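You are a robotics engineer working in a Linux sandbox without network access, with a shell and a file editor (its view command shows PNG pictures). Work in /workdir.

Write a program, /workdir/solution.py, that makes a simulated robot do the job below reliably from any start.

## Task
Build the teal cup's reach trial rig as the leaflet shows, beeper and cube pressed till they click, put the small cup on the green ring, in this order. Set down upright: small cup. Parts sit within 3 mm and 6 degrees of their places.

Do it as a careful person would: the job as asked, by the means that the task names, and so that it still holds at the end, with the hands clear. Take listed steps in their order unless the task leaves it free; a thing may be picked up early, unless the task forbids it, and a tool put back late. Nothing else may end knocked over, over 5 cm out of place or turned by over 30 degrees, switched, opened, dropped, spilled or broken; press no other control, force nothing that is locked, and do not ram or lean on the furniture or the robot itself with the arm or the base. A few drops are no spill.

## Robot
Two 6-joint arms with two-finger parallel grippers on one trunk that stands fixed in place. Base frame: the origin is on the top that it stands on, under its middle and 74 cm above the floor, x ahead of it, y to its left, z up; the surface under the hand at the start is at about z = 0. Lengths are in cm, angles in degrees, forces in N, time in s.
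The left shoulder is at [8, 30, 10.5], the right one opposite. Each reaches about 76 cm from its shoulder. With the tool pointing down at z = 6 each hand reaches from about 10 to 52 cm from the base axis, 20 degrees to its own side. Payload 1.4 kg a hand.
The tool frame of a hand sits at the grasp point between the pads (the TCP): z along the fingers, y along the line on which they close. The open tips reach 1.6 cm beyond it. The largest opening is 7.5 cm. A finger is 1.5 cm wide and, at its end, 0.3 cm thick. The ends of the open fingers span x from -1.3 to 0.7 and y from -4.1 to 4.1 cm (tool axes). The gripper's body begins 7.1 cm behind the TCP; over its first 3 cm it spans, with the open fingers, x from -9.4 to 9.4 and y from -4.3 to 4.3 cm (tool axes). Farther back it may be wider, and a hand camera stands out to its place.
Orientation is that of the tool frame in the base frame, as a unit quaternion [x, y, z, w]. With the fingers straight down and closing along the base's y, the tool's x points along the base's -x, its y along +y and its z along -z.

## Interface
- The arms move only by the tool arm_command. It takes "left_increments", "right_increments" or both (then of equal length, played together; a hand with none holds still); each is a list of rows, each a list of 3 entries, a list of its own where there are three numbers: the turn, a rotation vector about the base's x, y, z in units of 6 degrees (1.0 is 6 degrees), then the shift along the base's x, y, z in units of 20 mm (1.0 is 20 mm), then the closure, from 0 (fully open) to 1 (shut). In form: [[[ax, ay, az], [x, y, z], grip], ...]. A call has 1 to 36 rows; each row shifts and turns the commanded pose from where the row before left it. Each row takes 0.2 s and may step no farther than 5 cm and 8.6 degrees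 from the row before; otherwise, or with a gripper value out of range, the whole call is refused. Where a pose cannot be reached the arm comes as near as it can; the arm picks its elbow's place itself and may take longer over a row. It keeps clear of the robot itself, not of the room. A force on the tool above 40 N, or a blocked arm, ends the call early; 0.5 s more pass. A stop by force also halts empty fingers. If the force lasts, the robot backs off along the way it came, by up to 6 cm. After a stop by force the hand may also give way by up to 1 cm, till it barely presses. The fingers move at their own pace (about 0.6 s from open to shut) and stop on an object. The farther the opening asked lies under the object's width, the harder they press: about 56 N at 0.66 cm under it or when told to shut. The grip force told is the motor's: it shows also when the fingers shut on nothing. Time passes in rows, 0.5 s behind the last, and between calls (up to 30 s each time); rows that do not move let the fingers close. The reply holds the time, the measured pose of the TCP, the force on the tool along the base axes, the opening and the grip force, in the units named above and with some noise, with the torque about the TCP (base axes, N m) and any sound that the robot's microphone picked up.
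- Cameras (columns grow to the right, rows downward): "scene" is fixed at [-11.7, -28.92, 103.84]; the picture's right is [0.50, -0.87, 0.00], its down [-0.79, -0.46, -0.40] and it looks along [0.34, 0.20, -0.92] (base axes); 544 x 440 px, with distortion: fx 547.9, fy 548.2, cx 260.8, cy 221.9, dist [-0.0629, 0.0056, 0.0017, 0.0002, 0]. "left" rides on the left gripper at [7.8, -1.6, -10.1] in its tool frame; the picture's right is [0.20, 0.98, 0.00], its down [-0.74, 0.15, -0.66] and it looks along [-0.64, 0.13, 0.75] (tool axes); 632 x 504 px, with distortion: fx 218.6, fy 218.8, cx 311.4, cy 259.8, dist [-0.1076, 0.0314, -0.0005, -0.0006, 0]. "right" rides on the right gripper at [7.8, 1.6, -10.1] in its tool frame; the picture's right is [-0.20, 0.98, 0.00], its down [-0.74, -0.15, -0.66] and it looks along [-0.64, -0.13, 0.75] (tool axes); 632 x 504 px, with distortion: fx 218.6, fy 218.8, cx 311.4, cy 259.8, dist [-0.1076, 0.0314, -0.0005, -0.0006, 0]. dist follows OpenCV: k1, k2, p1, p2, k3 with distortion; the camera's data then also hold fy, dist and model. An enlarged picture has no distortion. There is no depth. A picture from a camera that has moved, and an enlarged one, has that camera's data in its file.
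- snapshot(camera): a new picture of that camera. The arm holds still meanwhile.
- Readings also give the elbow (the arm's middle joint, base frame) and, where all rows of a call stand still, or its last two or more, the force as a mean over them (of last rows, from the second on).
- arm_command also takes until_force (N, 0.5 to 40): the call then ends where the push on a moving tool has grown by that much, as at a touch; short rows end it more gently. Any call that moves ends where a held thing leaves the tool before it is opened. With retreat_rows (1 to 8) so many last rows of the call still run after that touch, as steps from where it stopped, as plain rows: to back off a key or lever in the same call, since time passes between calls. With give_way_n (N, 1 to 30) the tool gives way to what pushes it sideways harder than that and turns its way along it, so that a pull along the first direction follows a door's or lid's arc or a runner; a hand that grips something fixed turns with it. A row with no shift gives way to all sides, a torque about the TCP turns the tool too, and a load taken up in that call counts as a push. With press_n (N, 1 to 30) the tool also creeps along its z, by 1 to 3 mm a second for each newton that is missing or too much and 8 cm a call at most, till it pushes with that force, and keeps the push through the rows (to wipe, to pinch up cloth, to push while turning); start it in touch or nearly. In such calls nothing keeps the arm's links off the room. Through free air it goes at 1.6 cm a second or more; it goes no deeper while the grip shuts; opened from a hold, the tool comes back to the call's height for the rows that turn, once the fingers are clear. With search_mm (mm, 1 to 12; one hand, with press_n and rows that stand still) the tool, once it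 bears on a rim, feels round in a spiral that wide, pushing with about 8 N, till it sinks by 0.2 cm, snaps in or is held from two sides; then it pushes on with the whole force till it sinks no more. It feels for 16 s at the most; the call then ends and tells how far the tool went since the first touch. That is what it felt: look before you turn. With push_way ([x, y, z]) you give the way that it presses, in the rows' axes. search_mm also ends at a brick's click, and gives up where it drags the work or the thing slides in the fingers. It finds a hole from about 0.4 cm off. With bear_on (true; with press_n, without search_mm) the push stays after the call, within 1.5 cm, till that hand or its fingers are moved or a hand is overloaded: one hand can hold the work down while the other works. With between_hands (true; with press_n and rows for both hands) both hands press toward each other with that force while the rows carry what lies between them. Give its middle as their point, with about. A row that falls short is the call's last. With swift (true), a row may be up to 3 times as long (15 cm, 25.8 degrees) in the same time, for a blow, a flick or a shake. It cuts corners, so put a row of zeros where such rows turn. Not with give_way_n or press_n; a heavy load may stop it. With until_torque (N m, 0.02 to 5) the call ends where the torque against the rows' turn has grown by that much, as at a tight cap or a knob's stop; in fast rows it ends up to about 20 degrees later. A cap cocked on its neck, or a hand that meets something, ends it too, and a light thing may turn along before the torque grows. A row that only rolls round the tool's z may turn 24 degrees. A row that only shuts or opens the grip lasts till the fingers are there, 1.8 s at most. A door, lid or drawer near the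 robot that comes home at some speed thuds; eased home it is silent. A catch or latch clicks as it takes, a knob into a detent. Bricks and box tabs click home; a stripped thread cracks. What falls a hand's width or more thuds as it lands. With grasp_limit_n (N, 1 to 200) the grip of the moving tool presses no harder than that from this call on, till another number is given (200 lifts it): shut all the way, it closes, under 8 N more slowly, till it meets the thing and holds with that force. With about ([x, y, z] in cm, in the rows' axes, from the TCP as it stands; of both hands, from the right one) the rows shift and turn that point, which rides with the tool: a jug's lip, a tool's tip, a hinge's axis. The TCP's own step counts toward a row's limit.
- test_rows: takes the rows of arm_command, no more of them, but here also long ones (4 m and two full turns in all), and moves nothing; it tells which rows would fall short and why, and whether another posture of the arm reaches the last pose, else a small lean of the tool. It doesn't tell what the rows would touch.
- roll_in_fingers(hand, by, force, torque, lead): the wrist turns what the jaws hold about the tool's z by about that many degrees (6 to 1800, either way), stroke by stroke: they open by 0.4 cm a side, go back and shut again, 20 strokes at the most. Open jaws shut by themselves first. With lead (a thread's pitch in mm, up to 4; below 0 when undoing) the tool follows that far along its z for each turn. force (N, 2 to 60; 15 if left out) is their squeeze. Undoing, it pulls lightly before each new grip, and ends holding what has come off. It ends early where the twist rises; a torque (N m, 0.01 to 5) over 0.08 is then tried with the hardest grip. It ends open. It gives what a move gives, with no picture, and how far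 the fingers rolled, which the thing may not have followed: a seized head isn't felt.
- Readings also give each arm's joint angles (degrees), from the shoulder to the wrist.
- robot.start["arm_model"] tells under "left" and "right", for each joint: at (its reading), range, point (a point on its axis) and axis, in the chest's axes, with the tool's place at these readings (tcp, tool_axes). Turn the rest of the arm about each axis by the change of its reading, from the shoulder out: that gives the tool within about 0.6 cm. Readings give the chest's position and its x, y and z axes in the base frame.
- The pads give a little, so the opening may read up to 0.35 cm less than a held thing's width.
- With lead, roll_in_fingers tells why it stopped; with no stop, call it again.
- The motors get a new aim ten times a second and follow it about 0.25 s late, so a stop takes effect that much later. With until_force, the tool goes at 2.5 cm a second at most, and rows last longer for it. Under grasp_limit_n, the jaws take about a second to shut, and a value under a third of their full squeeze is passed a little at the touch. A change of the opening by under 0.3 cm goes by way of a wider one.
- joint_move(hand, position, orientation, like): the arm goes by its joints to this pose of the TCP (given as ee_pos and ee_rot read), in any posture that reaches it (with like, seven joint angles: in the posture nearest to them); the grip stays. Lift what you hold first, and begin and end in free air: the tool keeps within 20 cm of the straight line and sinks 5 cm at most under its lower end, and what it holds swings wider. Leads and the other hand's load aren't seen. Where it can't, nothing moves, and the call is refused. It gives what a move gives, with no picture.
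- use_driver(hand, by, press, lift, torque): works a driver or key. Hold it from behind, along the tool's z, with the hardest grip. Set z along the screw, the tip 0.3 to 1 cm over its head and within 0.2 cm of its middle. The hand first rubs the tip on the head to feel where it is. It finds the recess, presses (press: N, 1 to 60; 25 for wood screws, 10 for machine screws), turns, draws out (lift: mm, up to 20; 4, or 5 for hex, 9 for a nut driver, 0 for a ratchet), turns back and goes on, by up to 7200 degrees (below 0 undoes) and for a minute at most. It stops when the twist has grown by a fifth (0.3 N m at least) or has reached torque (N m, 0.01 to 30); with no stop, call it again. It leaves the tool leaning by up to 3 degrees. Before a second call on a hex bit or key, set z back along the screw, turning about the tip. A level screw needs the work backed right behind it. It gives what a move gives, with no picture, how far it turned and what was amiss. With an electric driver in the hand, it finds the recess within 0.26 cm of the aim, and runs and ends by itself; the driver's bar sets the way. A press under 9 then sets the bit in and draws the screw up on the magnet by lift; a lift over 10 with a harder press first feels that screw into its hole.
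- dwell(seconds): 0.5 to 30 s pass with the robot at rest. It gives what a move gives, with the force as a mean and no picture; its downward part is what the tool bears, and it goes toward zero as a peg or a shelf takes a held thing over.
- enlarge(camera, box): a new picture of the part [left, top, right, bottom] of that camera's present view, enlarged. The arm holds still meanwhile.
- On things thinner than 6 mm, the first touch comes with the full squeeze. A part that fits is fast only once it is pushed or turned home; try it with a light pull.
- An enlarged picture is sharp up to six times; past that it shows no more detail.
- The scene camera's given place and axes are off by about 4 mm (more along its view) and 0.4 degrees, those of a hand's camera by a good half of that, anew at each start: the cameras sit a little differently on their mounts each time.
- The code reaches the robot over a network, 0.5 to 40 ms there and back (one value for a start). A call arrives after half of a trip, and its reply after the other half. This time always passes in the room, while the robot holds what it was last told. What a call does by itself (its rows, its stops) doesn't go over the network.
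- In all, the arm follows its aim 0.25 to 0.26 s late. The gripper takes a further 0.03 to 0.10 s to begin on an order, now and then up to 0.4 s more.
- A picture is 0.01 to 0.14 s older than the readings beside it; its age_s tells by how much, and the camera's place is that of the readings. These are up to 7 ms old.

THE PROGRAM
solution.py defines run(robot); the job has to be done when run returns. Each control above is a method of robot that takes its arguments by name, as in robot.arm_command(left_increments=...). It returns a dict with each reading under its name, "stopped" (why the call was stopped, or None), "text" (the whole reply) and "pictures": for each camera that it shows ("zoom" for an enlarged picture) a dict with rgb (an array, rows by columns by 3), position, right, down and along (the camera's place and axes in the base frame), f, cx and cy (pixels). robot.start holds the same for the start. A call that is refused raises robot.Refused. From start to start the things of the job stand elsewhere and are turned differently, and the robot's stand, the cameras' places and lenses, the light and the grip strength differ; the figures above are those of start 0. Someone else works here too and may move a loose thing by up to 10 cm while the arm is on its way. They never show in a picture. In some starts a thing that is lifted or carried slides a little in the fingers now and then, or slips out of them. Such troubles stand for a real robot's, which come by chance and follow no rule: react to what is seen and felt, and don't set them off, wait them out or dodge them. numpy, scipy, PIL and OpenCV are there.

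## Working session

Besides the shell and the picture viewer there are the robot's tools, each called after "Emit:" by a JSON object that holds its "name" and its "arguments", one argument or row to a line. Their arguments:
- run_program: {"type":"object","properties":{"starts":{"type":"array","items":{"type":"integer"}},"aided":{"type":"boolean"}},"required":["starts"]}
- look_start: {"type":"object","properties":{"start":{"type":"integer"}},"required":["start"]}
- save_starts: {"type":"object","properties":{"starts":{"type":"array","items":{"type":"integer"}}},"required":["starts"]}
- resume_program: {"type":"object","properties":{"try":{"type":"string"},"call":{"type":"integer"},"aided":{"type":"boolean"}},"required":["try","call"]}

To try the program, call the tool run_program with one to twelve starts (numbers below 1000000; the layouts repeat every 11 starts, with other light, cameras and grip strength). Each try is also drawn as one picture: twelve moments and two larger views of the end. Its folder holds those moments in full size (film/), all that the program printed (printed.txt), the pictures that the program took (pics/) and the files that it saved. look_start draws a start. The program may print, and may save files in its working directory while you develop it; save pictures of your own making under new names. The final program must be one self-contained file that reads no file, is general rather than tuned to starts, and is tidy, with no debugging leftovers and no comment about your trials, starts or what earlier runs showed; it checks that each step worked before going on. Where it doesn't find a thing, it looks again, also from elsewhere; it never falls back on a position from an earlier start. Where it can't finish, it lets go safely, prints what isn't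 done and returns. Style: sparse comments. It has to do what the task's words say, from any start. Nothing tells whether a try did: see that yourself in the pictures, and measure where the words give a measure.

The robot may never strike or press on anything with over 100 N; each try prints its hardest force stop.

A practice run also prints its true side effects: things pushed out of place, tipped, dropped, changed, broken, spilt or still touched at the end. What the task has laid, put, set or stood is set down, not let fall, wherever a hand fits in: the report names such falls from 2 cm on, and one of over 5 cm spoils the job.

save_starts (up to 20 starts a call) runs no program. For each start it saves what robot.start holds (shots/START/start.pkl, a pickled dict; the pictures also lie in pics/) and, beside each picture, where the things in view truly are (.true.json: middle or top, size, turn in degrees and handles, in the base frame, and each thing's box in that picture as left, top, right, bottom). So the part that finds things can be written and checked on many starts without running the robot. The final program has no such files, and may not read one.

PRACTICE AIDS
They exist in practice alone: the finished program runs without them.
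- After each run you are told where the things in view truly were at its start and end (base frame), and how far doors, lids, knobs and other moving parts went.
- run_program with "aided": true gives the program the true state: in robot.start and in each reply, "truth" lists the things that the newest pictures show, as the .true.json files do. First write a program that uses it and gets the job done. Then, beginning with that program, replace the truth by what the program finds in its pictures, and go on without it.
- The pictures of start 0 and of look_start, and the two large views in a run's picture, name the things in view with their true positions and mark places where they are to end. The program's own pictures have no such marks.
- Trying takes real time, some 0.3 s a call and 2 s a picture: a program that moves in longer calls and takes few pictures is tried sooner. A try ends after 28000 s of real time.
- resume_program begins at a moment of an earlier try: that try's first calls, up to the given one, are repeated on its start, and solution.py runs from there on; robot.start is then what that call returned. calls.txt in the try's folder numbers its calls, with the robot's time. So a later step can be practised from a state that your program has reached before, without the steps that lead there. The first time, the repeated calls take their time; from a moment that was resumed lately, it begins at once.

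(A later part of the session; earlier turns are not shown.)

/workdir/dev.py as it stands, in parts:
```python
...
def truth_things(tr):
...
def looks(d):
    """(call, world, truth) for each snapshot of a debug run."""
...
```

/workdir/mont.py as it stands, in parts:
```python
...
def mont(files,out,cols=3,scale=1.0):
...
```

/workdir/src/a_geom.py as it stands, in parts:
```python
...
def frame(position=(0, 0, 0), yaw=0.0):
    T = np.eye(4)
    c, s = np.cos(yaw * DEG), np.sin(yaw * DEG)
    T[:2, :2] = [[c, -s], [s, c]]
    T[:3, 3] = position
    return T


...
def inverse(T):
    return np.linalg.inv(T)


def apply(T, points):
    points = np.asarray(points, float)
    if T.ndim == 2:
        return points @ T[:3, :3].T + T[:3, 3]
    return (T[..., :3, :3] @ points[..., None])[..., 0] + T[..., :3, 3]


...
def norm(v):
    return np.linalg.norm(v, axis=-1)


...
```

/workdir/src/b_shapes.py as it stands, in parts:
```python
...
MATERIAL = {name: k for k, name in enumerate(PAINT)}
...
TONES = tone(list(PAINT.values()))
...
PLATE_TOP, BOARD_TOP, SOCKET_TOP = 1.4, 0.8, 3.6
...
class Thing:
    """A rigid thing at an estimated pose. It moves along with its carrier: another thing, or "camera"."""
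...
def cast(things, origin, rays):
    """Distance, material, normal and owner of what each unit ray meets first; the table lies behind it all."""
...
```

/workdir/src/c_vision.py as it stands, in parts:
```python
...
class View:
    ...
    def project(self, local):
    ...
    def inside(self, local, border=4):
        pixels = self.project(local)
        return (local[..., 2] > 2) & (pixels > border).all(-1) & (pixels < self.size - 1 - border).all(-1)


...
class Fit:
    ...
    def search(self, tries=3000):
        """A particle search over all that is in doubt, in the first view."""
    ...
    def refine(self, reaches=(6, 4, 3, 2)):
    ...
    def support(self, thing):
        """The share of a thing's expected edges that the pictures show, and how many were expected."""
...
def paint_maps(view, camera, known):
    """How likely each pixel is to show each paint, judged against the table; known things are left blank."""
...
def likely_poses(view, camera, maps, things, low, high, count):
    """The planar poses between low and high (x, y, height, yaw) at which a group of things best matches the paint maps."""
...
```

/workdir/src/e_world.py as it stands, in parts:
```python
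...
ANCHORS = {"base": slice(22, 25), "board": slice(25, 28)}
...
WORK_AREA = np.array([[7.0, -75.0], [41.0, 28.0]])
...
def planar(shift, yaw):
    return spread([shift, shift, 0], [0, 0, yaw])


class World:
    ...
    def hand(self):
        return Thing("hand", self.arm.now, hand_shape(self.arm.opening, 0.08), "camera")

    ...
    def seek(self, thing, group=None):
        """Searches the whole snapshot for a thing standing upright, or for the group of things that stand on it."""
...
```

```bash
cd /workdir; cat src/f_plan.py src/g_job.py
```

```text
# ---------------------------------------------------------------- keeping clear

ROUND = ("beeper", "cup")
# Middle and half sizes of what is not surveyed: the robot's own feet and mast, the table, and its far side.
FIXTURES = [((0, 0, 0), (5.5, 5.5, 3)), ((0, 0, 0), (2, 2, 90)), ((6, -30, 0), (4.5, 4.5, 12)), ((6, 30, 0), (6, 6, 40)),
            ((0, 0, -5), (200, 200, 5)), ((60, 0, 0), (19, 200, 8)), ((65, 0, 0), (20, 200, 27))]


def hand_balls(opening):
    """The gripper and its camera as balls in the tool frame: x, y, z, radius."""
    balls = [(x, y, -7.7, 1.6) for x in (-8.5, -5.9, -3.1, -0.5) for y in (-3, 0, 3)]
    balls += [(-8, 0, -10, 2.2), (-4.4, 0, -11, 3.4), (-4.4, 0, -14, 3.6), (-4.4, 0, -17.5, 4.0)]
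    balls += [(8.1, 1.6, -10.6, 2.1), (4.5, 1.2, -11.2, 1.2), (2.3, 0.8, -11.4, 1.2), (0, 0.5, -11.7, 1.2)]
    for z in (1.35, 0.4, -0.8, -2.0, -3.2, -4.4, -5.8):
        front, inner, outer = (np.interp(-z, -FINGER[:, 0], FINGER[:, k]) for k in (1, 3, 4))
        radius = max(0.25, (outer - inner) / 2)
        heel = np.interp(z, (-4.8, 1.56), (-9.9, -0.5))
        balls += [(x, side * (opening / 2 + inner + radius), z, radius) for side in (-1, 1)
                  for x in np.linspace(front - radius, heel + radius, int((front - heel) / 1.6) + 2)]
    return np.array(balls)


def hull_points(thing):
    counts = np.ceil((thing.high - thing.low) / 1.8).astype(int) + 1
    points = np.stack(np.meshgrid(*map(np.linspace, thing.low, thing.high, counts)), -1).reshape(-1, 3)
    points = points[((points == thing.low) | (points == thing.high)).any(1)]
    if thing.kind in ROUND:
        points[:, :2] /= np.maximum(1, norm(points[:, :2]) / thing.high[0])[:, None]
    return points


class Planner:
    def __init__(self, arm, world):
        self.arm, self.world = arm, world

    def boxes(self, without):
        """Obstacles as boxes: frames, half sizes and the rounding of their upright edges."""
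        boxes = [(frame(middle), half, 0) for middle, half in FIXTURES]
        for thing in self.world.things.values():
            if thing is not self.world.held and thing is not without:
                for part in thing.solids if thing.kind in ANCHORS else [thing]:
                    low, high = (thing.low, thing.high) if part is thing else (part.corners.min(0), part.corners.max(0))
                    rounded = thing.kind in ROUND or isinstance(part, Tube)
                    boxes.append((thing.pose @ frame((low + high) / 2), (high - low) / 2, rounded * (high - low)[0] / 2))
        return [np.array(column, np.float32) for column in zip(*boxes)]

    def clearances(self, q, opening, without=None):
        """For a stack of postures, how far the arm and what it holds stay from each obstacle."""
        balls = hand_balls(opening)
        if self.world.held:
            load = apply(self.world.grip, hull_points(self.world.held))
            balls = np.vstack([balls, np.c_[load, np.zeros(len(load))]])
        points, _, T = self.arm.true_chain(q)
        links = np.concatenate([np.linspace(points[:, 2], points[:, 3], 6, axis=1), points[:, 4:5]], 1)
        centres = np.concatenate([apply(T[:, None], balls[:, :3]), links], 1).astype(np.float32)
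        radii = np.r_[balls[:, 3], np.full(links.shape[1], 3.8)]
        gaps = []
        for pose, half, rounding in zip(*self.boxes(without)):
            out = np.abs((centres - pose[:3, 3]) @ pose[:3, :3]) - half
            side = np.hypot(*np.maximum(out[..., :2] + rounding, 0).T).T - rounding + np.minimum(out[..., :2].max(-1) + rounding, 0)
            gap = np.hypot(np.maximum(side, 0), np.maximum(out[..., 2], 0)) + np.minimum(np.maximum(side, out[..., 2]), 0)
            gaps.append((gap - radii).min(1))
        return np.transpose(gaps)

    def rate(self, poses, opening, tip=(0, 0, 0), without=None):
        """Postures for tool poses, and a cost for falling short, nearing a joint's limit or crowding something."""
        q, miss = self.arm.solve(poses, tip)
        margin = np.minimum(q - self.arm.low, self.arm.high - q)
        gaps = self.clearances(q.reshape(-1, 6), opening, without).reshape(miss.shape + (-1,))
        crowding = (np.maximum(1.3 - gaps, 0) ** 2).sum(-1) + 20 * np.maximum(0.15 - gaps, 0).max(-1)
        return q, 3 * miss + (np.maximum(1 - margin / 8, 0) ** 2).sum(-1) + crowding

    def route(self, goal, opening):
        """Joint angles that lead to goal clear of everything: straight there if possible, else by one or two detours."""
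        start = self.arm.q
        needed = np.minimum(self.clearances(np.array([start, goal]), opening).min(0), 1.8) - 0.2

        def shortfall(path):
            ends = np.vstack([start, path])
            samples = np.vstack([np.linspace(a, b, int(np.abs(b - a).max() / 2) + 3) for a, b in zip(ends, ends[1:])])
            return (needed - self.clearances(samples, opening)).max()

        best = shortfall([goal]), [goal]
        if best[0] <= 0:
            return best[1]
        random = np.random.default_rng(4)
        shares = np.sort(random.choice([0, 0, 0.25, 0.5, 0.75, 1, 1], (400, 2)), axis=1)
        poses = self.arm.pose(start + shares[..., None] * (goal - start))
        scale = random.uniform(0.1, 1, (400, 1, 1))
        shifts = (random.normal(size=(400, 1, 6)) + 0.4 * random.normal(size=(400, 2, 6))) * scale * spread([7, 7, 0], [0, 0, 15])
        shifts[..., 2] = np.maximum(random.uniform(8, 27, (400, 1)) - poses[..., 2, 3], 0)
        vias, _ = self.arm.solve(nudged(poses, shifts), start=start + shares[..., None] * (goal - start))
        paths = np.concatenate([vias, np.tile(goal, (400, 1, 1))], 1)
        free = (self.clearances(vias.reshape(-1, 6), opening) >= needed).all(1).reshape(-1, 2).all(1)
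        length = norm(np.diff(paths, axis=1, prepend=np.tile(start, (400, 1, 1)))).sum(1)
        for path in paths[free][np.argsort(length[free])]:
            best = min(best, (shortfall(path), path), key=lambda pair: pair[0])
            if best[0] <= 0:
                break
        if best[0] > 0.7:
            raise Trouble("no clear way was found for the arm")
        return best[1]

    def viewpoints(self, spot):
        """Postures from which the hand camera looks down on a spot, best first and each from another side."""
        poses = np.array([tool_frame((0, 0, height), yaw, lean)
                          for yaw in range(-90, 121, 30) for lean in (-10, 0, 15, 30) for height in (17.5, 21)])
        eyes, rays = apply(poses, self.world.eye[:3, 3]), poses[:, :3, :3] @ np.array([-0.2, 0, 1])
        poses[:, :2, 3] = spot[:2] - (eyes - rays * eyes[:, 2:] / rays[:, 2:])[:, :2]
        q, cost = self.rate(poses, self.arm.opening)
        cost = (cost + norm(q - self.arm.q) / 150 + norm(rays[:, :2]) + 0.5 * np.abs(poses[:, 0, 1])).reshape(8, -1)
        q = q.reshape(8, -1, 6)[np.arange(8), cost.argmin(1)]
        return [q[k] for k in np.argsort(cost.min(1)) if cost[k].min() < 8]


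# ---------------------------------------------------------------- the job

@dataclass
class Part:
    grip_height: float      # of the pads above the underside
    width: float            # between the pads
    leans: tuple            # of the hand, the best liked first
    period: int             # the turn after which the part looks the same
    lift: float             # that frees it from where it stands
    entry: float            # the height over its place at which it meets its seat
    force: float            # that brings it home
    clicks: bool = False
    squeeze: float = 200


PARTS = dict(
    beeper=Part(2.55, 3.92, (0, 10, -10), 15, 2.5, 0.6, 10, clicks=True),
    post=Part(9.4, 2.0, (25, 15, 35, 5, -5), 90, 3.0, 2.2, 10),
    screen=Part(5.0, 0.45, (15, 25, 5, -5, 35), 180, 3.2, 8.8, 5),
    rail=Part(2.05, 2.85, (10, 0, 20, -10, 30), 180, 3.0, 1.03, 12),
    cube=Part(2.3, 3.6, (15, 25, 5, 35, -5), 90, 3.0, 1.2, 10, clicks=True),
    cup=Part(5.6, 6.6, (20, 30, 10, 0, 40, -10), 15, 3.5, 0.55, 3, squeeze=18))
TURNING = (0.55, 0.0)
IN_HAND = spread([0.15, 0.05, 0.15], [0.5, 1.5, 0.5])


class Job:
    def __init__(self, robot):
        self.robot, self.arm = robot, Arm(robot)
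        self.world = World(robot, self.arm)
        self.planner, self.things = Planner(self.arm, self.world), self.world.things
        self.sockets, self.turn = {}, None

    # ---- moving and looking

    def park_left_arm(self):
        start = reading_pose(self.robot.start, "left")
        shoulder = frame((6, 30, 0))
        poses = [raised(start, 3 * k) for k in range(2)]
        poses += [shoulder @ frame(yaw=5 * k) @ inverse(shoulder) @ poses[-1] for k in range(1, 8)]
        self.robot.arm_command(left_increments=increments(np.array(poses), 0))

    def travel(self, q, opening=None):
        if opening is not None:
            self.arm.closure = 1 - opening / 7.5
        self.arm.follow(self.planner.route(q, max(self.arm.opening, opening or 0)))

    def survey(self):
        """Finds the base, the board with the parts on it, and the cup."""
        world = self.world
        first = world.views[0]
        for rank in range(3):
            for y in (-30, -2, -52, 14):
                self.travel(self.planner.viewpoints(np.array([22, y]))[rank])
                world.snapshot()
                if first:
                    world.calibrate([first, world.views[0]])
                    first = None
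                self.recognise()
                if all(name in self.things for name in ("base", "board", "cup")):
                    return
        raise Trouble("not found: " + ", ".join(name for name in ("base", "board", "cup") if name not in self.things))

    def recognise(self):
        if "base" in self.things:
            self.world.check([self.things["base"]], {})
        for name in ("base", "board", "cup"):
            if name not in self.things:
                thing = Thing(name, frame((0, 0, 0)))
                parts = [Thing(n, frame((*at, BOARD_TOP)), carrier=thing) for n, at in KIT.items()] if name == "board" else []
                self.things.update({t.name: t for t in [thing] + parts})
                if not self.world.seek(thing, [part for part in parts if part.kind != "post"]):
                    for t in [thing] + parts:
                        del self.things[t.name]

    def in_hand_doubt(self, scale):
        """The ways in which the held thing may have shifted between the pads."""
        tool = self.arm.now
        axes, lever = tool[:3, :3], apply(tool, self.world.grip[:3, 3]) - tool[:3, 3]
        return np.block([[axes, np.cross(axes.T, lever).T], [np.zeros((3, 3)), axes]]) * IN_HAND * scale

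    def find(self, thing):
        """Looks for a thing that isn't where it was: in the latest picture first, then from other places."""
        if self.world.seek(thing):
            return
        spots = [thing.place.copy()] * 3 + [np.array([22, y]) for y in (-30, -2, -52, 14)]
        for k, spot in enumerate(spots):
            options = self.planner.viewpoints(spot)
            if options:
                self.travel(options[k % 3 % len(options) if k < 3 else 0])
                self.world.snapshot()
                if self.world.seek(thing):
                    return
        raise Trouble(f"the {thing.name} was not found")

    def see_loose(self, thing, close=True):
        """Measures a part where it stands. False if it had to be looked for elsewhere."""
        world = self.world
        helpers = [t for t in self.things.values() if t is not thing and norm(t.place - thing.place) < 22 and t.kind != "cup"]
        own = {t: planar(0.05, 0.3) for t in helpers if t.kind not in ANCHORS}
        own[thing] = spread([0.3, 0.3, 0.03], [0.3, 0.3, 2.0])
        world.snapshot()
        if world.check([thing], own, helpers):
            self.find(thing)
            return False
        if close:
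            world.enlarge(apply(thing.pose, hull_points(thing)))
            own[thing] = spread([0.1, 0.1, 0.03], [0.3, 0.3, 1.0])
            world.check([thing], own, helpers, search=False)
        return True

    def see_seat(self, close=True):
        """Measures the held part against the rig. False if the base had to be looked for elsewhere."""
        world, base = self.world, self.things["base"]
        held, mounted = world.held, [t for t in self.things.values() if t.carrier is base]
        own = {t: self.play(t) for t in mounted}
        self.keep_hold()
        world.snapshot()
        missing = world.check([base, held], {**own, held: self.in_hand_doubt(1)}, mounted)
        if held in missing:
            missing = world.check([base, held], {**own, held: self.in_hand_doubt(4)}, mounted)
        if held in missing:
            raise Trouble(f"the {held.name} is not seen in the hand")
        if missing:
            self.find(base)
            return False
        if close:
            foot = hull_points(held)
            foot = foot[foot[:, 2] < 2.5]
            world.enlarge(np.vstack([apply(held.pose, foot), apply(raised(held.pose, -2), foot)]))
            world.check([base, held], {**own, held: self.in_hand_doubt(0.5)}, mounted, search=False)
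        return True

    @staticmethod
    def play(thing):
        """How a mounted part may sit."""
        if thing.kind == "cup":
            return spread([0.15, 0.15, 0.01], 0.1)
        return spread(0.03, [0.6, 0.6, 1.0]) if thing.kind == "post" else spread([0.1, 0.1, 0.05], 0.5)

    # ---- where the parts belong

    def seat(self, thing):
        base = self.things["base"].pose
        if thing.kind in ("beeper", "cup"):
            return base @ frame((*(BEEPER_SEAT if thing.kind == "beeper" else CUP_SEAT), PLATE_TOP))
        if thing.kind == "post":
            return base @ frame((self.sockets[thing.name] * POST_X, POST_Y, PLATE_TOP))
        if thing.kind == "cube":
            return self.things["rail"].pose @ frame((0, 0, 1.8))
        left, right = (apply(self.things[name].pose, POST_LENGTH * UP) for name in sorted(self.sockets, key=self.sockets.get))
        return frame((left + right) / 2 - PARTS[thing.kind].entry * UP, np.arctan2(*(right - left)[1::-1]) / DEG)

    # ---- picking up

    def choose_grasp(self, thing):
        """The tool's pose in the part's frame that suits both where it stands and where it goes."""
        part, seat = PARTS[thing.kind], self.seat(thing)
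        grasps = np.array([[tool_frame((0, 0, part.grip_height), yaw, lean) @ frame((0.2, 0, 0))
                            for yaw in range(0, 360, part.period)] for lean in part.leans])
        opening, top = min(7.5, part.width + 2), self.clear_height(thing)
        q, there = self.planner.rate(thing.pose @ grasps, opening)
        there += 0.3 * self.planner.rate(raised(thing.pose, max(top, part.lift)) @ grasps, opening)[1]
        seated, here = self.planner.rate(seat @ grasps, opening - 0.6, without=thing)
        here += self.planner.rate(raised(seat, part.entry + 0.3) @ grasps, part.width, without=thing)[1]
        cost = there[:, :, None] + here[:, None, :] + np.abs(q[:, :, None, 5] - seated[:, None, :, 5]) / 300
        cost += (np.abs(q[..., 5]) / 300 + 0.15 * np.arange(len(part.leans))[:, None])[..., None]
        cost += TURNING[thing.kind in ROUND] * (1 - np.eye(grasps.shape[1]))
        lean, yaw, _ = np.unravel_index(cost.argmin(), cost.shape)
        return grasps[lean, yaw]

    @staticmethod
    def clear_height(thing):
        """How far above its grasp the fingertips are well over a part."""
        return thing.high[2] - PARTS[thing.kind].grip_height + 1.7 + 1.8

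    def pick(self, thing):
        arm, world, part = self.arm, self.world, PARTS[thing.kind]
        tolerance = spread([0.1, 0.1, 0.12], [0.8, 0.8, 1.0])
        for _ in range(5):
            grasp, above = self.choose_grasp(thing), self.clear_height(thing)
            self.travel(arm.solve(raised(thing.pose @ grasp, above))[0], min(7.5, part.width + 2.2))
            if not self.see_loose(thing):
                continue
            upright = frame(thing.place, yaw_of(thing.pose))
            arm.straight(raised(upright @ grasp, above - 1.4))
            arm.settle(raised(upright @ grasp, above - 1.4), (0, 0, 0), 2 * tolerance, 3)
            arm.straight(upright @ grasp)
            world.snapshot()
            if world.check([thing], {thing: planar(0.15, 1.0)}, [self.things["board"]]):
                arm.straight(raised(arm.now, above))
                continue
            arm.settle(frame(thing.place, yaw_of(thing.pose)) @ grasp, (0, 0, 0), tolerance, 4)
            world.take(thing)
            arm.jaws(0, grasp_limit_n=part.squeeze)
            if abs(arm.opening - part.width) < 0.45:
                world.grip[1, 3] = 0
                arm.straight(raised(arm.now, part.lift), stride=1.0)
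                return
            arm.jaws(min(7.5, part.width + 2.2))
            world.leave()
            arm.straight(raised(arm.now, above))
        raise Trouble(f"the {thing.name} could not be picked up")

    # ---- putting in place

    def choose_turn(self, thing):
        """Which of the part's like turns on its seat suits the arm best."""
        part, tip = PARTS[thing.kind], self.world.grip[:3, 3]
        turns = np.array([frame(yaw=yaw) for yaw in range(0, 360, part.period)])
        poses = self.seat(thing) @ turns @ inverse(self.world.grip)
        held, self.world.held = self.world.held, None
        q, cost = self.planner.rate(poses, min(7.5, part.width + 1.4), tip, without=thing)
        cost += self.planner.rate(raised(poses, part.entry + 0.3), part.width, tip, without=thing)[1]
        self.world.held = held
        cost[1:] += TURNING[thing.kind in ROUND]
        return turns[(cost + np.abs(q[:, 5] - self.arm.q[5]) / 300).argmin()]

    def offset(self, thing):
        """How far a part is from its place, in the axes of that place."""
        self.world.carry()
        return apply(inverse(self.seat(thing)), thing.place)

    def over_seat(self, height, shift=(0, 0)):
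        """The tool's pose that puts the held part so high over its place."""
        return self.seat(self.world.held) @ frame((*shift, height)) @ self.turn @ inverse(self.world.grip)

    @property
    def tip(self):
        return self.world.grip[:3, 3]

    @staticmethod
    def tolerance(thing):
        if thing.kind in ROUND:
            return spread([0.045, 0.045, 0.12] if thing.kind == "beeper" else [0.07, 0.07, 0.15], [0.7, 0.7, 12])
        return spread([0.045, 0.045, 0.12], [0.7, 0.7, 0.35 if thing.kind in ("screen", "rail") else 1.0])

    def line_up(self, thing, shift):
        """Brings the held part just over its seat and measures it there."""
        arm, entry, tolerance = self.arm, PARTS[thing.kind].entry, self.tolerance(thing)
        for _ in range(8):
            if norm(self.offset(thing)[:2]) > 1.5 or self.turn is None:
                self.turn = self.choose_turn(thing)
                self.travel(arm.solve(self.over_seat(entry + 1.6), self.tip)[0])
                self.see_seat()
                continue
            arm.straight(self.over_seat(entry + 0.35), self.tip, stride=1.0)
            arm.settle(self.over_seat(entry + 0.3), self.tip, 2 * tolerance, 3)
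            if self.see_seat() and norm(self.offset(thing)[:2]) < 0.5:
                arm.settle(self.over_seat(entry + 0.25, shift), self.tip, tolerance)
                return
        raise Trouble(f"the {thing.name} could not be lined up")

    def insert(self, thing, shift):
        """Lowers the held part in stages and presses it home. False if it caught on something."""
        arm, part = self.arm, PARTS[thing.kind]
        first = max(part.entry - 0.7, 0)
        arm.clicked = False
        for height in np.linspace(first, 0, int(np.ceil(first / 2.8)) + 1):
            if height == first:
                arm.nudge(self.over_seat(height, shift), self.tip, self.tolerance(thing) * [1, 1, 1, 2, 2, 1], free=False)
            else:
                arm.straight(self.over_seat(height), self.tip, stride=0.8, free=False)
            for force in (4, 8):
                if self.offset(thing)[2] > height + 0.25:
                    arm.push(-force * UP, self.tip)
            if self.offset(thing)[2] > height + 0.3 and not arm.clicked:
                return False
        for force in (part.force / 2, part.force, 18, 26, 34):
            if force <= part.force or part.clicks and not arm.clicked:
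                arm.push(-force * UP, self.tip)
        arm.push(-1 * UP, self.tip)
        return arm.clicked or not part.clicks

    def place(self, thing):
        arm, part = self.arm, PARTS[thing.kind]
        self.turn = None
        for attempt in range(8):
            shift = 0.08 * (attempt > 1) * np.array([np.cos(2.4 * attempt), np.sin(2.4 * attempt)])
            self.line_up(thing, shift)
            if self.insert(thing, shift) and (part.clicks or self.see_seat() and self.is_home(thing, 0.16)):
                break
            self.keep_hold()
            arm.straight(raised(arm.now, part.entry + 0.5 - self.offset(thing)[2]), stride=1.0, free=False)
        else:
            raise Trouble(f"the {thing.name} did not go into its place")
        self.world.leave(self.things["base"])
        arm.jaws(min(7.5, part.width + 1.4))
        arm.straight(raised(arm.now, self.clear_height(thing)), stride=1.0)

    def is_home(self, thing, slack):
        offset = self.offset(thing)
        return norm(offset[:2]) < (slack if thing.kind == "cup" else 0.4) and offset[2] < 0.5 and tilt_of(thing.pose) < 6

    def see_mounted(self, thing):
        """Measures a part that has been let go of in its place."""
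        world, base = self.world, self.things["base"]
        offset, seat = self.offset(thing), self.seat(thing)
        thing.pose = seat @ frame((*offset[:2] * (thing.kind == "cup"), 0)) @ self.turn
        mounted = [t for t in self.things.values() if t.carrier is base]
        own = {t: self.play(t) for t in mounted}
        world.unsettle("base", 0.1, 0.5)
        world.snapshot()
        for scale in (1, 4):
            if not world.check([base, thing], {**own, thing: own[thing] * scale}, mounted):
                return True
        return False

    def keep_hold(self):
        held = self.world.held
        if held and abs(self.arm.opening - PARTS[held.kind].width) > min(0.45, PARTS[held.kind].width / 2):
            raise Trouble(f"the {held.name} has left the fingers")

    def recover(self, thing):
        """Gets the hand into free air, and finds the part again if it isn't held."""
        try:
            self.keep_hold()
        except Trouble:
            self.world.leave()
            self.arm.jaws(7.5)
            thing.pose = frame((*thing.place[:2], self.world.ground(thing.place)), yaw_of(thing.pose))
        self.arm.straight(raised(self.arm.now, 3), free=False)
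        if not self.world.held:
            thing.carrier = None
            self.world.snapshot()
            self.find(thing)

    def mount(self, thing):
        for _ in range(4):
            try:
                if not self.world.held:
                    self.pick(thing)
                self.place(thing)
                if self.see_mounted(thing) and self.is_home(thing, 0.25):
                    return
            except Trouble as trouble:
                print(f"!! {trouble}; trying again")
            self.recover(thing)
        raise Trouble(f"the {thing.name} could not be put in its place")

    def steps(self):
        """The parts in the leaflet's order; the nearer post goes first, into the socket that lies farther from the board."""
        base, board = self.things["base"], self.things["board"]
        posts = sorted(("post 1", "post 2"), key=lambda name: norm(self.things[name].place - base.place))
        far = -np.sign(apply(inverse(base.pose), board.place)[0])
        self.sockets = {posts[0]: far, posts[1]: -far}
        return ["beeper", *posts, "screen", "rail", "cube", "cup"]

    def run(self):
        self.park_left_arm()
        self.survey()
        for name in self.steps():
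            self.mount(self.things[name])


def run(robot):
    Job(robot).run()
```

```bash
cd /workdir; cat debug.py; cat dev.py; cat sec.sh; cat stat.py; cat mont.py; ls runs | tail -40; cat t18.py
```

```text
# ================= DEBUG (not part of the final program)
import pickle, time, traceback, sys
np.set_printoptions(precision=2, suppress=True, linewidth=200)
LOG = []; STATE = dict(n=0, call=0, truth=None, job=None, pic=0)
def _draw(fit, k):
    v = fit.views[k]; im = v.rgb[:, :, ::-1].astype('u1').copy()
    for o in fit.found:
        if o.view is v:
            good = (o.quality > 0.3) & (np.abs(o.error()) < 1.2)
            for p, g in zip(o.pixels, good):
                cv2.circle(im, tuple(np.rint(p * 16).astype(int)), 14, (0, 255, 0) if g else (255, 0, 255), -1, cv2.LINE_AA, 4)
    return im
SEEN = {}
def _truth(out):
    STATE['truth'] = out['truth']; job = STATE['job']; held = job and job.world.held
    names = dict(base='trial base', post='slotted post', screen='orange screen', rail='top rail', cube='marker cube', beeper='blue beeper', cup='small cup')
    for t in out['truth']:
        if 'centre' not in t: continue
        c = np.array(t['centre']); old = SEEN.setdefault(t['name'], [])
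        if held and names[held.kind] == t['name']: STATE['was'] = t['name'], STATE['call']
        recent = STATE.get('was', (0, 0))[0] == t['name'] and STATE['call'] - STATE['was'][1] < 4
        if not recent and len(old) > (t['name'] == 'slotted post') and min(norm(c - o) for o in old) > 0.45: print('   !! MOVED', STATE['call'], t['name'], old[-1], '->', c, t.get('yaw'), t.get('tilt'))
        old.append(c)
class Spy:
    def __init__(s, r): s.r = r; s.start = r.start; s.Refused = r.Refused
    def __getattr__(s, name):
        f = getattr(s.r, name)
        def g(**kw):
            out = f(**kw); STATE['call'] += 1
            if out.get('truth'): _truth(out)
            if 'right_contact_force' in out: STATE['reply'] = out
            LOG.append((name, kw, {k: v for k, v in out.items() if k != 'pictures'}))
            extra = [l for l in out.get('text', '').split('\n') if l and not l.startswith(('time', 'left', 'right', 'chest', 'taken')) and 'times; it has' not in l]
            if extra or out.get('stopped'): print('   !!', STATE['call'], name, out.get('stopped'), extra)
            return out
        return g
def _wrap(cls, name, after, before=None):
    f = getattr(cls, name)
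    def g(s, *a, **k):
        pre = before(s, *a, **k) if before else None
        out = f(s, *a, **k); after(s, out, pre, *a, **k); return out
    setattr(cls, name, g)
def _rel(job):
    t = job.world.held
    if not t: return ''
    job.world.carry(); S = job.seat(t); d = apply(inverse(S), t.place)
    tw = twist_between(S, t.pose)
    return f'rel {d} tilt {t.pose[:2, 2] / DEG} yaw {wrap(yaw_of(t.pose) - yaw_of(S), PARTS[t.kind].period):.1f}' if norm(d[:2]) < 2 else ''
def _cmd(s, out, pre, aims, *a, **k):
    LOG.append(('state', s.aim.copy(), s.q.copy(), s.bias.copy(), pre))
    if VERBOSE: print(f'    [{STATE["call"]}] {sys._getframe(3).f_code.co_name if sys._getframe(2).f_code.co_name=="follow" else sys._getframe(2).f_code.co_name} at {s.now[:3,3]} lead {s.aim - s.q} F {np.array(STATE['reply']['right_contact_force'])} w {s.opening} {_rel(STATE["job"])}')
_wrap(Arm, 'command', _cmd, lambda s, *a, **k: (s.aim.copy(), s.q.copy()))
def _refine(s, out, pre, *a, **k):
    STATE['n'] += 1
    txt = ' '.join(f'{s.things[k].name}:{s.support(s.things[k])[0]:.2f}/{s.support(s.things[k])[1]:.0f}' for k in s.used)
    tw = twist_between(s.first['camera'], s.camera)
    print(f'  fit{STATE["n"]} [{STATE["call"]}] v{len(s.views)} {txt} dcam {tw[:3]} {tw[3:] / DEG}')
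    cv2.imwrite(f'fit{STATE["n"]:03d}.jpg', _draw(s, len(s.views) - 1))
_wrap(Fit, 'refine', _refine)
def _accept(s, out, pre, fit):
    if s.held and norm(twist_between(pre, s.grip) / spread(0.45, 4)) > 1: print('   !! SLID', s.held.name, twist_between(pre, s.grip) / spread(1, 1))
    if s.held: print('     grip', s.grip[:3, 3], 'd', twist_between(pre, s.grip) / spread(1, 1), _rel(STATE['job']))
_wrap(World, 'accept', _accept, lambda s, fit: s.grip)
def _snap(s, out, pre):
    a = s.arm; LOG.append(('world', STATE['call'], dict(q=a.q.copy(), error=a.error.copy(), cov=s.covariance.copy(), eye=s.eye, opening=a.opening, grip=s.grip, held=s.held and s.held.name,
        things={n: (t.pose, getattr(t.carrier, 'name', t.carrier)) for n, t in s.things.items()})))
_wrap(World, 'snapshot', _snap)
def _say(tag):
    def f(s, *a, **k): print(f'== {tag} {a[0].name if a else ""} call {STATE["call"]} t={STATE["reply"]["time"]} cpu={time.process_time():.0f}')
    return f
def _placed(s, out, pre, t):
    S = s.seat(t); print('   placed', t.name, apply(inverse(S), t.place), t.pose[:2, 2] / DEG, 'err', s.arm.error[:10])
    if t.name.split()[0] == STOP_AFTER and (t.kind != 'post' or all(s.things[n].carrier is s.things['base'] for n in s.sockets)): raise SystemExit
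_wrap(Job, 'pick', lambda *a, **k: None, _say('pick')); _wrap(Job, 'place', lambda *a, **k: None, _say('place')); _wrap(Job, 'mount', _placed)
_wrap(Job, 'insert', lambda s, out, pre, *a: print('   inserted', out))
_wrap(Job, 'find', lambda *a, **k: None, lambda s, t: print('   !! find', t.name))
def _surveyed(s, *a, **k): print({n: (t.place.round(1).tolist(), round(yaw_of(t.pose))) for n, t in s.things.items()})
_wrap(Job, 'survey', _surveyed)
_wrap(Job, 'choose_grasp', lambda s, out, pre, t: print('   grasp yaw', round(np.arctan2(-(t.pose @ out)[0, 1], (t.pose @ out)[1, 1]) / DEG), 'lean', round(-np.arcsin(out[2, 0]) / DEG)))
_wrap(Job, '__init__', lambda s, *a, **k: STATE.update(job=s))
_run = run
def run(robot):
    out = sys.stdout; sys.stdout = open('debug.txt', 'w'); end = 'OK'
    try: _run(Spy(robot))
    except SystemExit: pass
    except Exception as e: traceback.print_exc(file=sys.stdout); end = repr(e)
    finally:
        pickle.dump((LOG, {k: v for k, v in robot.start.items() if k != 'pictures'}), open('log.pkl', 'wb'))
        sys.stdout.close(); sys.stdout = out; print(end, ''.join(l[:120] for l in open('debug.txt') if '!!' in l and 'heard: snap' not in l)[:600])
import glob,json,pickle,os,time,sys
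for f in sorted(glob.glob('/workdir/src/[a-z]_*.py')): exec(compile(open(f).read(),f,'exec'))
from mont import mont
np.set_printoptions(precision=2,suppress=True,linewidth=170)
def loadpic(f):
    f=f[:-4] if f.endswith('.png') else f
    P=json.load(open(f+'.json')); P['rgb']=cv2.imread(f+'.png')[:,:,::-1].copy(); return P
NAMES={'trial base':'base','slotted post':'post','orange screen':'screen','top rail':'rail','marker cube':'cube','blue beeper':'beeper','small cup':'cup'}
def truth_things(tr):
    out={}
    for t in tr:
        if t['name'] in NAMES:
            n=NAMES[t['name']]
            if n=='post': n='post 2' if 'post 1' in out else 'post 1'
            out[n]=Thing(n,frame([*t['centre'][:2],t['foot_top_z'][0]],t['yaw']))
    if all(k in out for k in KIT):
        A=np.array([KIT[k] for k in KIT]); B=np.array([out[k].place[:2] for k in KIT]); a=A-A.mean(0); b=B-B.mean(0)
        yaw=np.arctan2((a[:,0]*b[:,1]-a[:,1]*b[:,0]).sum(),(a*b).sum())/DEG
        T=frame((0,0,0),yaw); T[:2,3]=B.mean(0)-T[:2,:2]@A.mean(0); out['board']=Thing('board',T)
    return out
def draw(fit,k=0,s=1,outs=None):
    v=fit.views[k]; im=cv2.resize(v.rgb[:,:,::-1].astype('u1'),None,fx=s,fy=s,interpolation=cv2.INTER_CUBIC)
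    for o in (fit.found if outs is None else outs):
        if o.view is v:
            good=(o.quality>0.3)&(np.abs(o.error())<1.2) if hasattr(o,'quality') else np.ones(len(o.pixels),bool)
            for p,g in zip(o.pixels,good):
                cv2.circle(im,tuple(np.rint(((p+.5)*s-.5)*16).astype(int)),16 if s==1 else 22,(0,255,0) if g else (255,0,255),-1,cv2.LINE_AA,4)
    return im
def meas(r,h='right'):
    T=np.eye(4); T[:3,3]=r[h+'_ee_pos']; T[:3,:3]=Rotation.from_quat(r[h+'_ee_rot']).as_matrix(); return T
def shots_of(d):
    log=pickle.load(open(d+'/log.pkl','rb')); files=sorted(f for f in glob.glob(d+'/pics/*.png') if '/000_' not in f)
    out=[]; k=0
    for tag,cmd,r,p in log[1:]:
        if tag=='go': last=r
        if tag in('snap','zoom'):
            P=loadpic(files[k]); k+=1
            if tag=='snap': out.append(dict(r=last,cmd=cmd,views=[View(P)],truth=r.get('truth')))
            else: out[-1]['views'].append(View(P))
    return log[0][2],out

class FakeRobot:
    def __init__(s,start): s.start=start
def looks(d):
    """(call, world, truth) for each snapshot of a debug run."""
    LOG,st=pickle.load(open(d+'/log.pkl','rb')); st['pictures']={'right':loadpic(d+'/pics/000_right')}; truth=None
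    files=sorted(f for f in glob.glob(d+'/pics/*.png') if '/000_' not in f)
    shots=[e for e in LOG if e[0] in('snapshot','enlarge')]
    if len(files)!=len(shots): print('pictures',len(files),'calls',len(shots))
    k=-1
    for e in LOG:
        if e[0] in('snapshot','enlarge'): k+=1
        if e[0]=='snapshot': truth=e[2].get('truth')
        if e[0]=='world':
            c,s=e[1],e[2]
            def make(c=c,s=s,k=k):
                r=FakeRobot(st); a=Arm(r); a.q=s['q']; a.error=s['error'].copy(); a.opening=s['opening']; w=World(r,a); w.covariance=s['cov'].copy(); w.eye=s['eye']
                w.things={n:Thing(n,p) for n,(p,_) in s['things'].items()}
                for n,(_,by) in s['things'].items(): w.things[n].carrier=w.things.get(by,by)
                w.held=w.things.get(s['held']); w.grip=s['grip']; w.views=[View(loadpic(files[k]))]
                w.zooms=[View(loadpic(files[k+1]))] if k+1<len(files) and 'zoom' in files[k+1] else []
                return w
            yield c,s,make,truth
#!/bin/bash
# sec.sh run from to
sed -n "/== $2/,/== $3/p" /workdir/runs/$1/debug.txt | grep -v '^     grip.*XX' | sed 's/ lead \[[^]]*\]//; s/ dcam.*//; s/ [a-z]*\( [12]\)\?:[0-9.]*\/[0-9]\b//g; s/ err .*//; s/  */ /g; s/\[ /[/g; s/ at \[[^]]*\]//; s/grip \[[^]]*\] d \[[^]]*\]/ ->/; s/beeper:[^ ]* //; s/ w [0-9.]* / /' | cut -c1-130
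import sys,re,glob
for d in sorted(sum((glob.glob('/workdir/runs/'+a+'*') for a in sys.argv[1:]),[])):
    f=d+'/debug.txt'
    try: T=open(f).read()
    except: T=open(d+'/printed.txt').read()
    out=[]
    for sec in T.split('== ')[1:]:
        if sec.startswith('place'):
            name=sec.split(' call')[0][6:]; m=re.search(r'placed [a-z]+ ?\d? ?\[([^\]]*)\]',sec)
            z=float(m.group(1).split()[2]) if m else float('nan')
            out.append(f"{name[:4]}:v{len(re.findall(r'fit.* v2',sec))}n{sec.count('] nudge')}i{sec.count('inserted')}{'s' if 'snap' in sec else ''}/{z:.2f}")
    print(d.split('/')[-1],' '.join(out))
import cv2,sys,numpy as np
def mont(files,out,cols=3,scale=1.0):
    ims=[cv2.imread(f) if isinstance(f,str) else f for f in files]
    if scale!=1: ims=[cv2.resize(i,None,fx=scale,fy=scale,interpolation=cv2.INTER_AREA if scale<1 else cv2.INTER_CUBIC) for i in ims]
    h=max(i.shape[0] for i in ims); w=max(i.shape[1] for i in ims)
    rows=(len(ims)+cols-1)//cols
    M=np.zeros((rows*h,cols*w,3),np.uint8)
    for k,i in enumerate(ims):
        M[k//cols*h:k//cols*h+i.shape[0],k%cols*w:k%cols*w+i.shape[1]]=i
    cv2.imwrite(out,M)
if __name__=='__main__':
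    mont(sys.argv[4:],sys.argv[1],int(sys.argv[2]),float(sys.argv[3]))
002_start5
003_start6
004_start10
004_start2
004_start7
006_start28
007_start1
007_start14
007_start22
007_start5
008_start8
008_start9
009_start0
010_start0
011_start1
011_start14
011_start2
011_start22
011_start3
011_start5
012_start5
013_start4
013_start6
013_start7
013_start8
014_start10
014_start12
014_start16
014_start25
014_start31
014_start35
014_start41
014_start9
015_start0
016_start3
from dev import *
for n in range(11):
    st=pickle.load(open(f'shots/{n}/start.pkl','rb')); tr=[]
    for cam in ('scene','left','right'):
        f=f'shots/{n}/pics/000_{cam}.true.json'
        J=json.load(open(f)); J=J if isinstance(J,list) else J['things']
        for t in J:
            if 'centre' in t and not any(u['name']==t['name'] and u['centre']==t['centre'] for u in tr): tr.append(t)
    job=Job(FakeRobot(st)); job.things.update(truth_things(tr)); out=[]
    if 'board' not in job.things or 'cup' not in job.things or 'base' not in job.things: print(n,list(job.things)); continue
    for name in job.steps():
        thing=job.things[name]; part,seat=PARTS[thing.kind],job.seat(thing); self=job
        if thing.kind not in ROUND:
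            grasps = np.array([[tool_frame((0, 0, part.grip_height), yaw, lean) @ frame((0.2, 0, 0)) for yaw in range(0, 360, part.period)] for lean in part.leans])
            opening, top = min(7.5, part.width + 2), self.clear_height(thing)
            q, there = self.planner.rate(thing.pose @ grasps, opening)
            there += 0.3 * self.planner.rate(raised(thing.pose, max(top, part.lift)) @ grasps, opening)[1]
            seated, here = self.planner.rate(seat @ grasps, opening - 0.6, without=thing)
            here += self.planner.rate(raised(seat, part.entry + 0.3) @ grasps, part.width, without=thing)[1]
            cost = there[:, :, None] + here[:, None, :] + np.abs(q[:, :, None, 5] - seated[:, None, :, 5]) / 300
            cost += (np.abs(q[..., 5]) / 300 + 0.15 * np.arange(len(part.leans))[:, None])[..., None]
            same=np.diagonal(cost,axis1=1,axis2=2); l,y=np.unravel_index(same.argmin(),same.shape)
            out.append(f'{name[:4]} {cost.min():.1f}/{same.min():.1f}(l{part.leans[l]} y{y*part.period})')
        thing.pose=seat
    print(n,' '.join(out))
```

```bash
cd /workdir; cat > t23.py <<'E'
from dev import *
import sys
for d in sys.argv[1:]:
    for c,s,make,truth in looks('runs/'+d):
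        T=truth_things(truth or [])
        if 'cup' not in T: print(c,'no cup in view'); continue
        w=make()
        if 'cup' in w.things: break
        cup=Thing('cup',frame((0,0,0)))
        seen=apply(inverse(w.camera),T['cup'].centre); px=w.views[0].project(seen)
        others=[t for t in w.things.values() if t.kind not in ANCHORS]
        maps=paint_maps(w.views[0],w.camera,others+[w.hand()])
        bounds=np.c_[WORK_AREA,[0,BOARD_TOP],[-180,180]]
        L=likely_poses(w.views[0],w.camera,maps,[cup],*bounds,5)
        w.things['cup']=cup; t=time.time(); ok=w.seek(cup)
        print(c,'true',T['cup'].place,'px',px,[(p[:2,3].round(1).tolist(),round(float(v),2)) for p,v in L],ok,cup.place,round(time.time()-t,1))
E
OMP_NUM_THREADS=1 python3 t23.py 014_start10 014_start25
```

```text
3 true [ 20.2 -44.    0. ] px [192.33 165.86] [] False [0. 0. 0.] 2.6
5 true [ 20.2 -44.    0. ] px [-1098.28  -411.35] [] False [0. 0. 0.] 2.6
7 true [ 20.2 -44.    0. ] px [398.59 126.3 ] [] False [0. 0. 0.] 2.5
9 true [ 20.2 -44.    0. ] px [-12899.59 -58162.52] [] False [0. 0. 0.] 2.6
11 true [ 20.2 -44.    0. ] px [177.84  94.41] [] False [0. 0. 0.] 2.7
13 true [ 20.2 -44.    0. ] px [-49031.49 -54455.14] [([31.0, -21.8], 0.34), ([29.4, -19.4], 0.32), ([33.5, -21.0], 0.32), ([23.7, -16.7], 0.32)] False [0. 0. 0.] 3.8
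15 true [ 20.2 -44.    0. ] px [384.32  84.59] [] False [0. 0. 0.] 2.6
17 true [ 20.2 -44.    0. ] px [-67863.7  -44632.61] [] False [0. 0. 0.] 2.6
19 true [ 20.2 -44.    0. ] px [178.23  93.95] [] False [0. 0. 0.] 2.5
21 true [ 20.2 -44.    0. ] px [ -9369.65 -61756.8 ] [([33.4, -13.8], 0.32), ([29.8, -14.3], 0.32), ([27.6, -13.2], 0.31), ([15.2, -10.2], 0.31), ([31.1, -12.6], 0.3)] False [0. 0. 0.] 4.0
23 true [ 20.2 -44.    0. ] px [335.5   56.56] [] False [0. 0. 0.] 2.6
25 true [ 20.2 -44.    0. ] px [ 37526.55 -50761.42] [] False [0. 0. 0.] 2.5
3 true [ 25.6 -67.4   0. ] px [ 81.21 239.39] [([28.3, -67.8], 0.35), ([34.3, -45.7], 0.3)] True [ 28.28 -67.84   0.  ] 3.0
5 true [ 25.6 -67.4   0. ] px [-93.02 269.68] [([21.9, -49.9], 0.36), ([20.1, -44.9], 0.36), ([21.0, -46.8], 0.35), ([24.0, -50.9], 0.34), ([26.4, -50.0], 0.33)] False [0. 0. 0.] 3.8
7 true [ 25.6 -67.4   0. ] px [209.49 209.83] [] False [0. 0. 0.] 2.7
9 true [ 25.6 -67.4   0. ] px [-31023.23 -74161.43] [] False [0. 0. 0.] 2.5
11 true [ 25.6 -67.4   0. ] px [-522.03  -71.99] [([20.1, -51.7], 0.34), ([18.4, -45.4], 0.32), ([20.7, -49.3], 0.32), ([21.4, -55.9], 0.31), ([21.4, -58.1], 0.31)] False [0. 0. 0.] 3.8
13 true [ 25.6 -67.4   0. ] px [-3427.29  -822.23] [] False [0. 0. 0.] 2.6
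15 true [ 25.6 -67.4   0. ] px [259.27 237.04] [] False [0. 0. 0.] 2.5
17 true [ 25.6 -67.4   0. ] px [-112374.52  -54240.23] [] False [0. 0. 0.] 2.5
19 true [ 25.6 -67.4   0. ] px [192.2  286.49] [] False [0. 0. 0.] 2.6
21 true [ 25.6 -67.4   0. ] px [251.61 416.22] [] False [0. 0. 0.] 2.5
23 true [ 25.6 -67.4   0. ] px [258.67 243.79] [] False [0. 0. 0.] 2.5
25 true [ 25.6 -67.4   0. ] px [-165329.46  -24139.57] [] False [0. 0. 0.] 2.6
```

```bash
cd /workdir; cat > t24.py <<'E'
from dev import *
ims=[]
for d in ('014_start10','014_start25','014_start9'):
    for c,s,make,truth in looks('runs/'+d):
        w=make()
        maps=paint_maps(w.views[0],w.camera,[w.hand()])
        ims+= [w.views[0].rgb[:,:,::-1].astype('u1'), (np.stack([maps[MATERIAL[m]] for m in ('teal','white','yellow')],-1)*255).astype('u1')]
        break
mont(ims,'tmp/a.png',2,0.8)
E
OMP_NUM_THREADS=1 python3 t24.py
```

```text
(no output)
```

View /workdir/tmp/a.png

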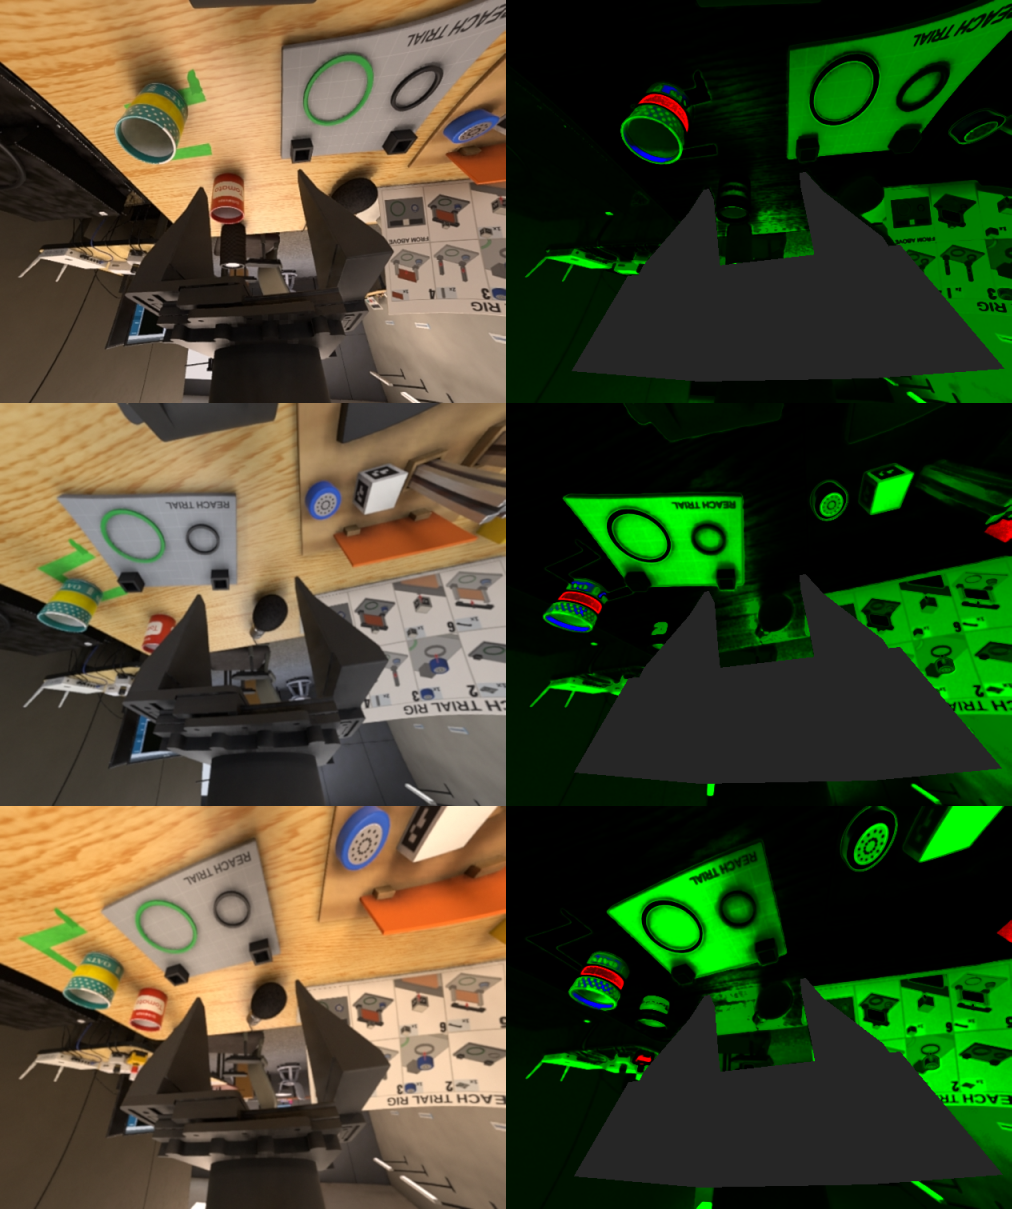

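```bash
cd /workdir; cat > t25.py <<'E'
from dev import *
R=[]
for d in sorted(glob.glob('runs/01[34]_*')):
    for c,s,make,truth in looks(d):
        if 'cup' not in s['things'] or s['held']: continue
        w=make(); cup=w.things['cup']; v=w.views[0]
        if not v.inside(apply(inverse(w.camera),cup.centre),30): continue
        fit=w.fit([cup],{cup:planar(0.5,0)}).search().refine()
        if fit.support(cup)[0]<0.3: continue
        cam=fit.camera
        grid = np.stack(np.meshgrid(np.arange(10, 42), np.arange(-70, 25), [0]), -1).reshape(-1, 3)
        seen = apply(inverse(cam), grid)
        column, row = v.project(seen[v.inside(seen)]).astype(int).T
        table = v.tones[row, column]
        table = table[(table[:, 2] > 0.25) & (table[:, 0] > np.percentile(table[:, 0], 40))]
        tones=v.tones+TONES[MATERIAL['wood']]-np.median(table,0)
        aims=apply(cup.pose,np.random.uniform(cup.low,cup.high,(3000,3)))-cam[:3,3]; rays=aims/norm(aims)[:,None]
        dist,mat,nrm,own=cast(fit.things,cam[:3,3],rays)
        P=apply(inverse(cam),cam[:3,3]+dist[:,None]*rays); ok=v.inside(P)&(own==fit.things.index(cup)); px=v.project(P).astype(int)
        out=[]
        for m in ('teal','yellow','lining'):
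            k=ok&(mat==MATERIAL[m])
            if k.sum()>10:
                t=tones[px[k,1],px[k,0]]; out.append(f'{m} {np.median(t,0)} sd {t.std(0)}')
        print(d[5:],c,*out); break
print({m:TONES[MATERIAL[m]] for m in ('teal','yellow','lining','white','plate')})
E
OMP_NUM_THREADS=1 python3 t25.py
```

```text
013_start4 59 teal [ 2.71 -0.4   0.  ] sd [0.16 0.26 0.19] yellow [2.58 0.14 2.33] sd [0.11 0.06 0.56] lining [2.89 0.   0.12] sd [0.1  0.03 0.03]
013_start6 61 teal [ 2.67 -0.38  0.03] sd [0.17 0.26 0.2 ] yellow [2.54 0.13 2.35] sd [0.11 0.07 0.54] lining [ 2.7  -0.02  0.16] sd [0.15 0.03 0.05]
013_start7 53 teal [ 2.75 -0.36  0.03] sd [0.19 0.29 0.19] yellow [2.6  0.13 2.44] sd [0.11 0.06 0.63] lining [2.86 0.01 0.13] sd [0.12 0.03 0.04]
013_start8 57 teal [ 2.75 -0.31  0.06] sd [0.2  0.31 0.18] yellow [2.6  0.11 2.31] sd [0.11 0.07 0.6 ] lining [ 2.79 -0.03  0.12] sd [0.14 0.03 0.03]
014_start12 207 teal [ 2.73 -0.49 -0.1 ] sd [0.17 0.28 0.16] yellow [2.64 0.11 2.28] sd [0.09 0.06 0.47] lining [2.93 0.   0.05] sd [0.1  0.02 0.02]
014_start16 59 teal [ 2.7  -0.4   0.01] sd [0.17 0.28 0.2 ] yellow [2.5  0.13 2.56] sd [0.12 0.06 0.65] lining [ 2.83 -0.    0.15] sd [0.11 0.03 0.04]
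014_start31 59 teal [ 2.76 -0.44 -0.05] sd [0.18 0.3  0.19] yellow [2.57 0.13 2.57] sd [0.12 0.06 0.67] lining [2.81 0.01 0.16] sd [0.13 0.03 0.05]
014_start35 201 teal [ 2.78 -0.44 -0.08] sd [0.17 0.31 0.19] yellow [2.59 0.12 2.59] sd [0.12 0.05 0.64] lining [2.96 0.01 0.06] sd [0.09 0.02 0.02]
014_start41 29 teal [ 2.75 -0.42 -0.02] sd [0.15 0.21 0.19] yellow [2.64 0.08 2.21] sd [0.13 0.06 0.57]
014_start9 54 teal [ 2.78 -0.33  0.02] sd [0.18 0.29 0.18] yellow [2.62 0.13 2.34] sd [0.11 0.06 0.62] lining [2.89 0.   0.12] sd [0.13 0.02 0.04]
{'teal': array([ 2.76, -1.06, -0.41], dtype=float32), 'yellow': array([2.81, 0.2 , 1.98], dtype=float32), 'lining': array([3.09, 0.03, 0.07], dtype=float32), 'white': array([3.19, 0.02, 0.03], dtype=float32), 'plate': array([2.95, 0.02, 0.01], dtype=float32)}
```

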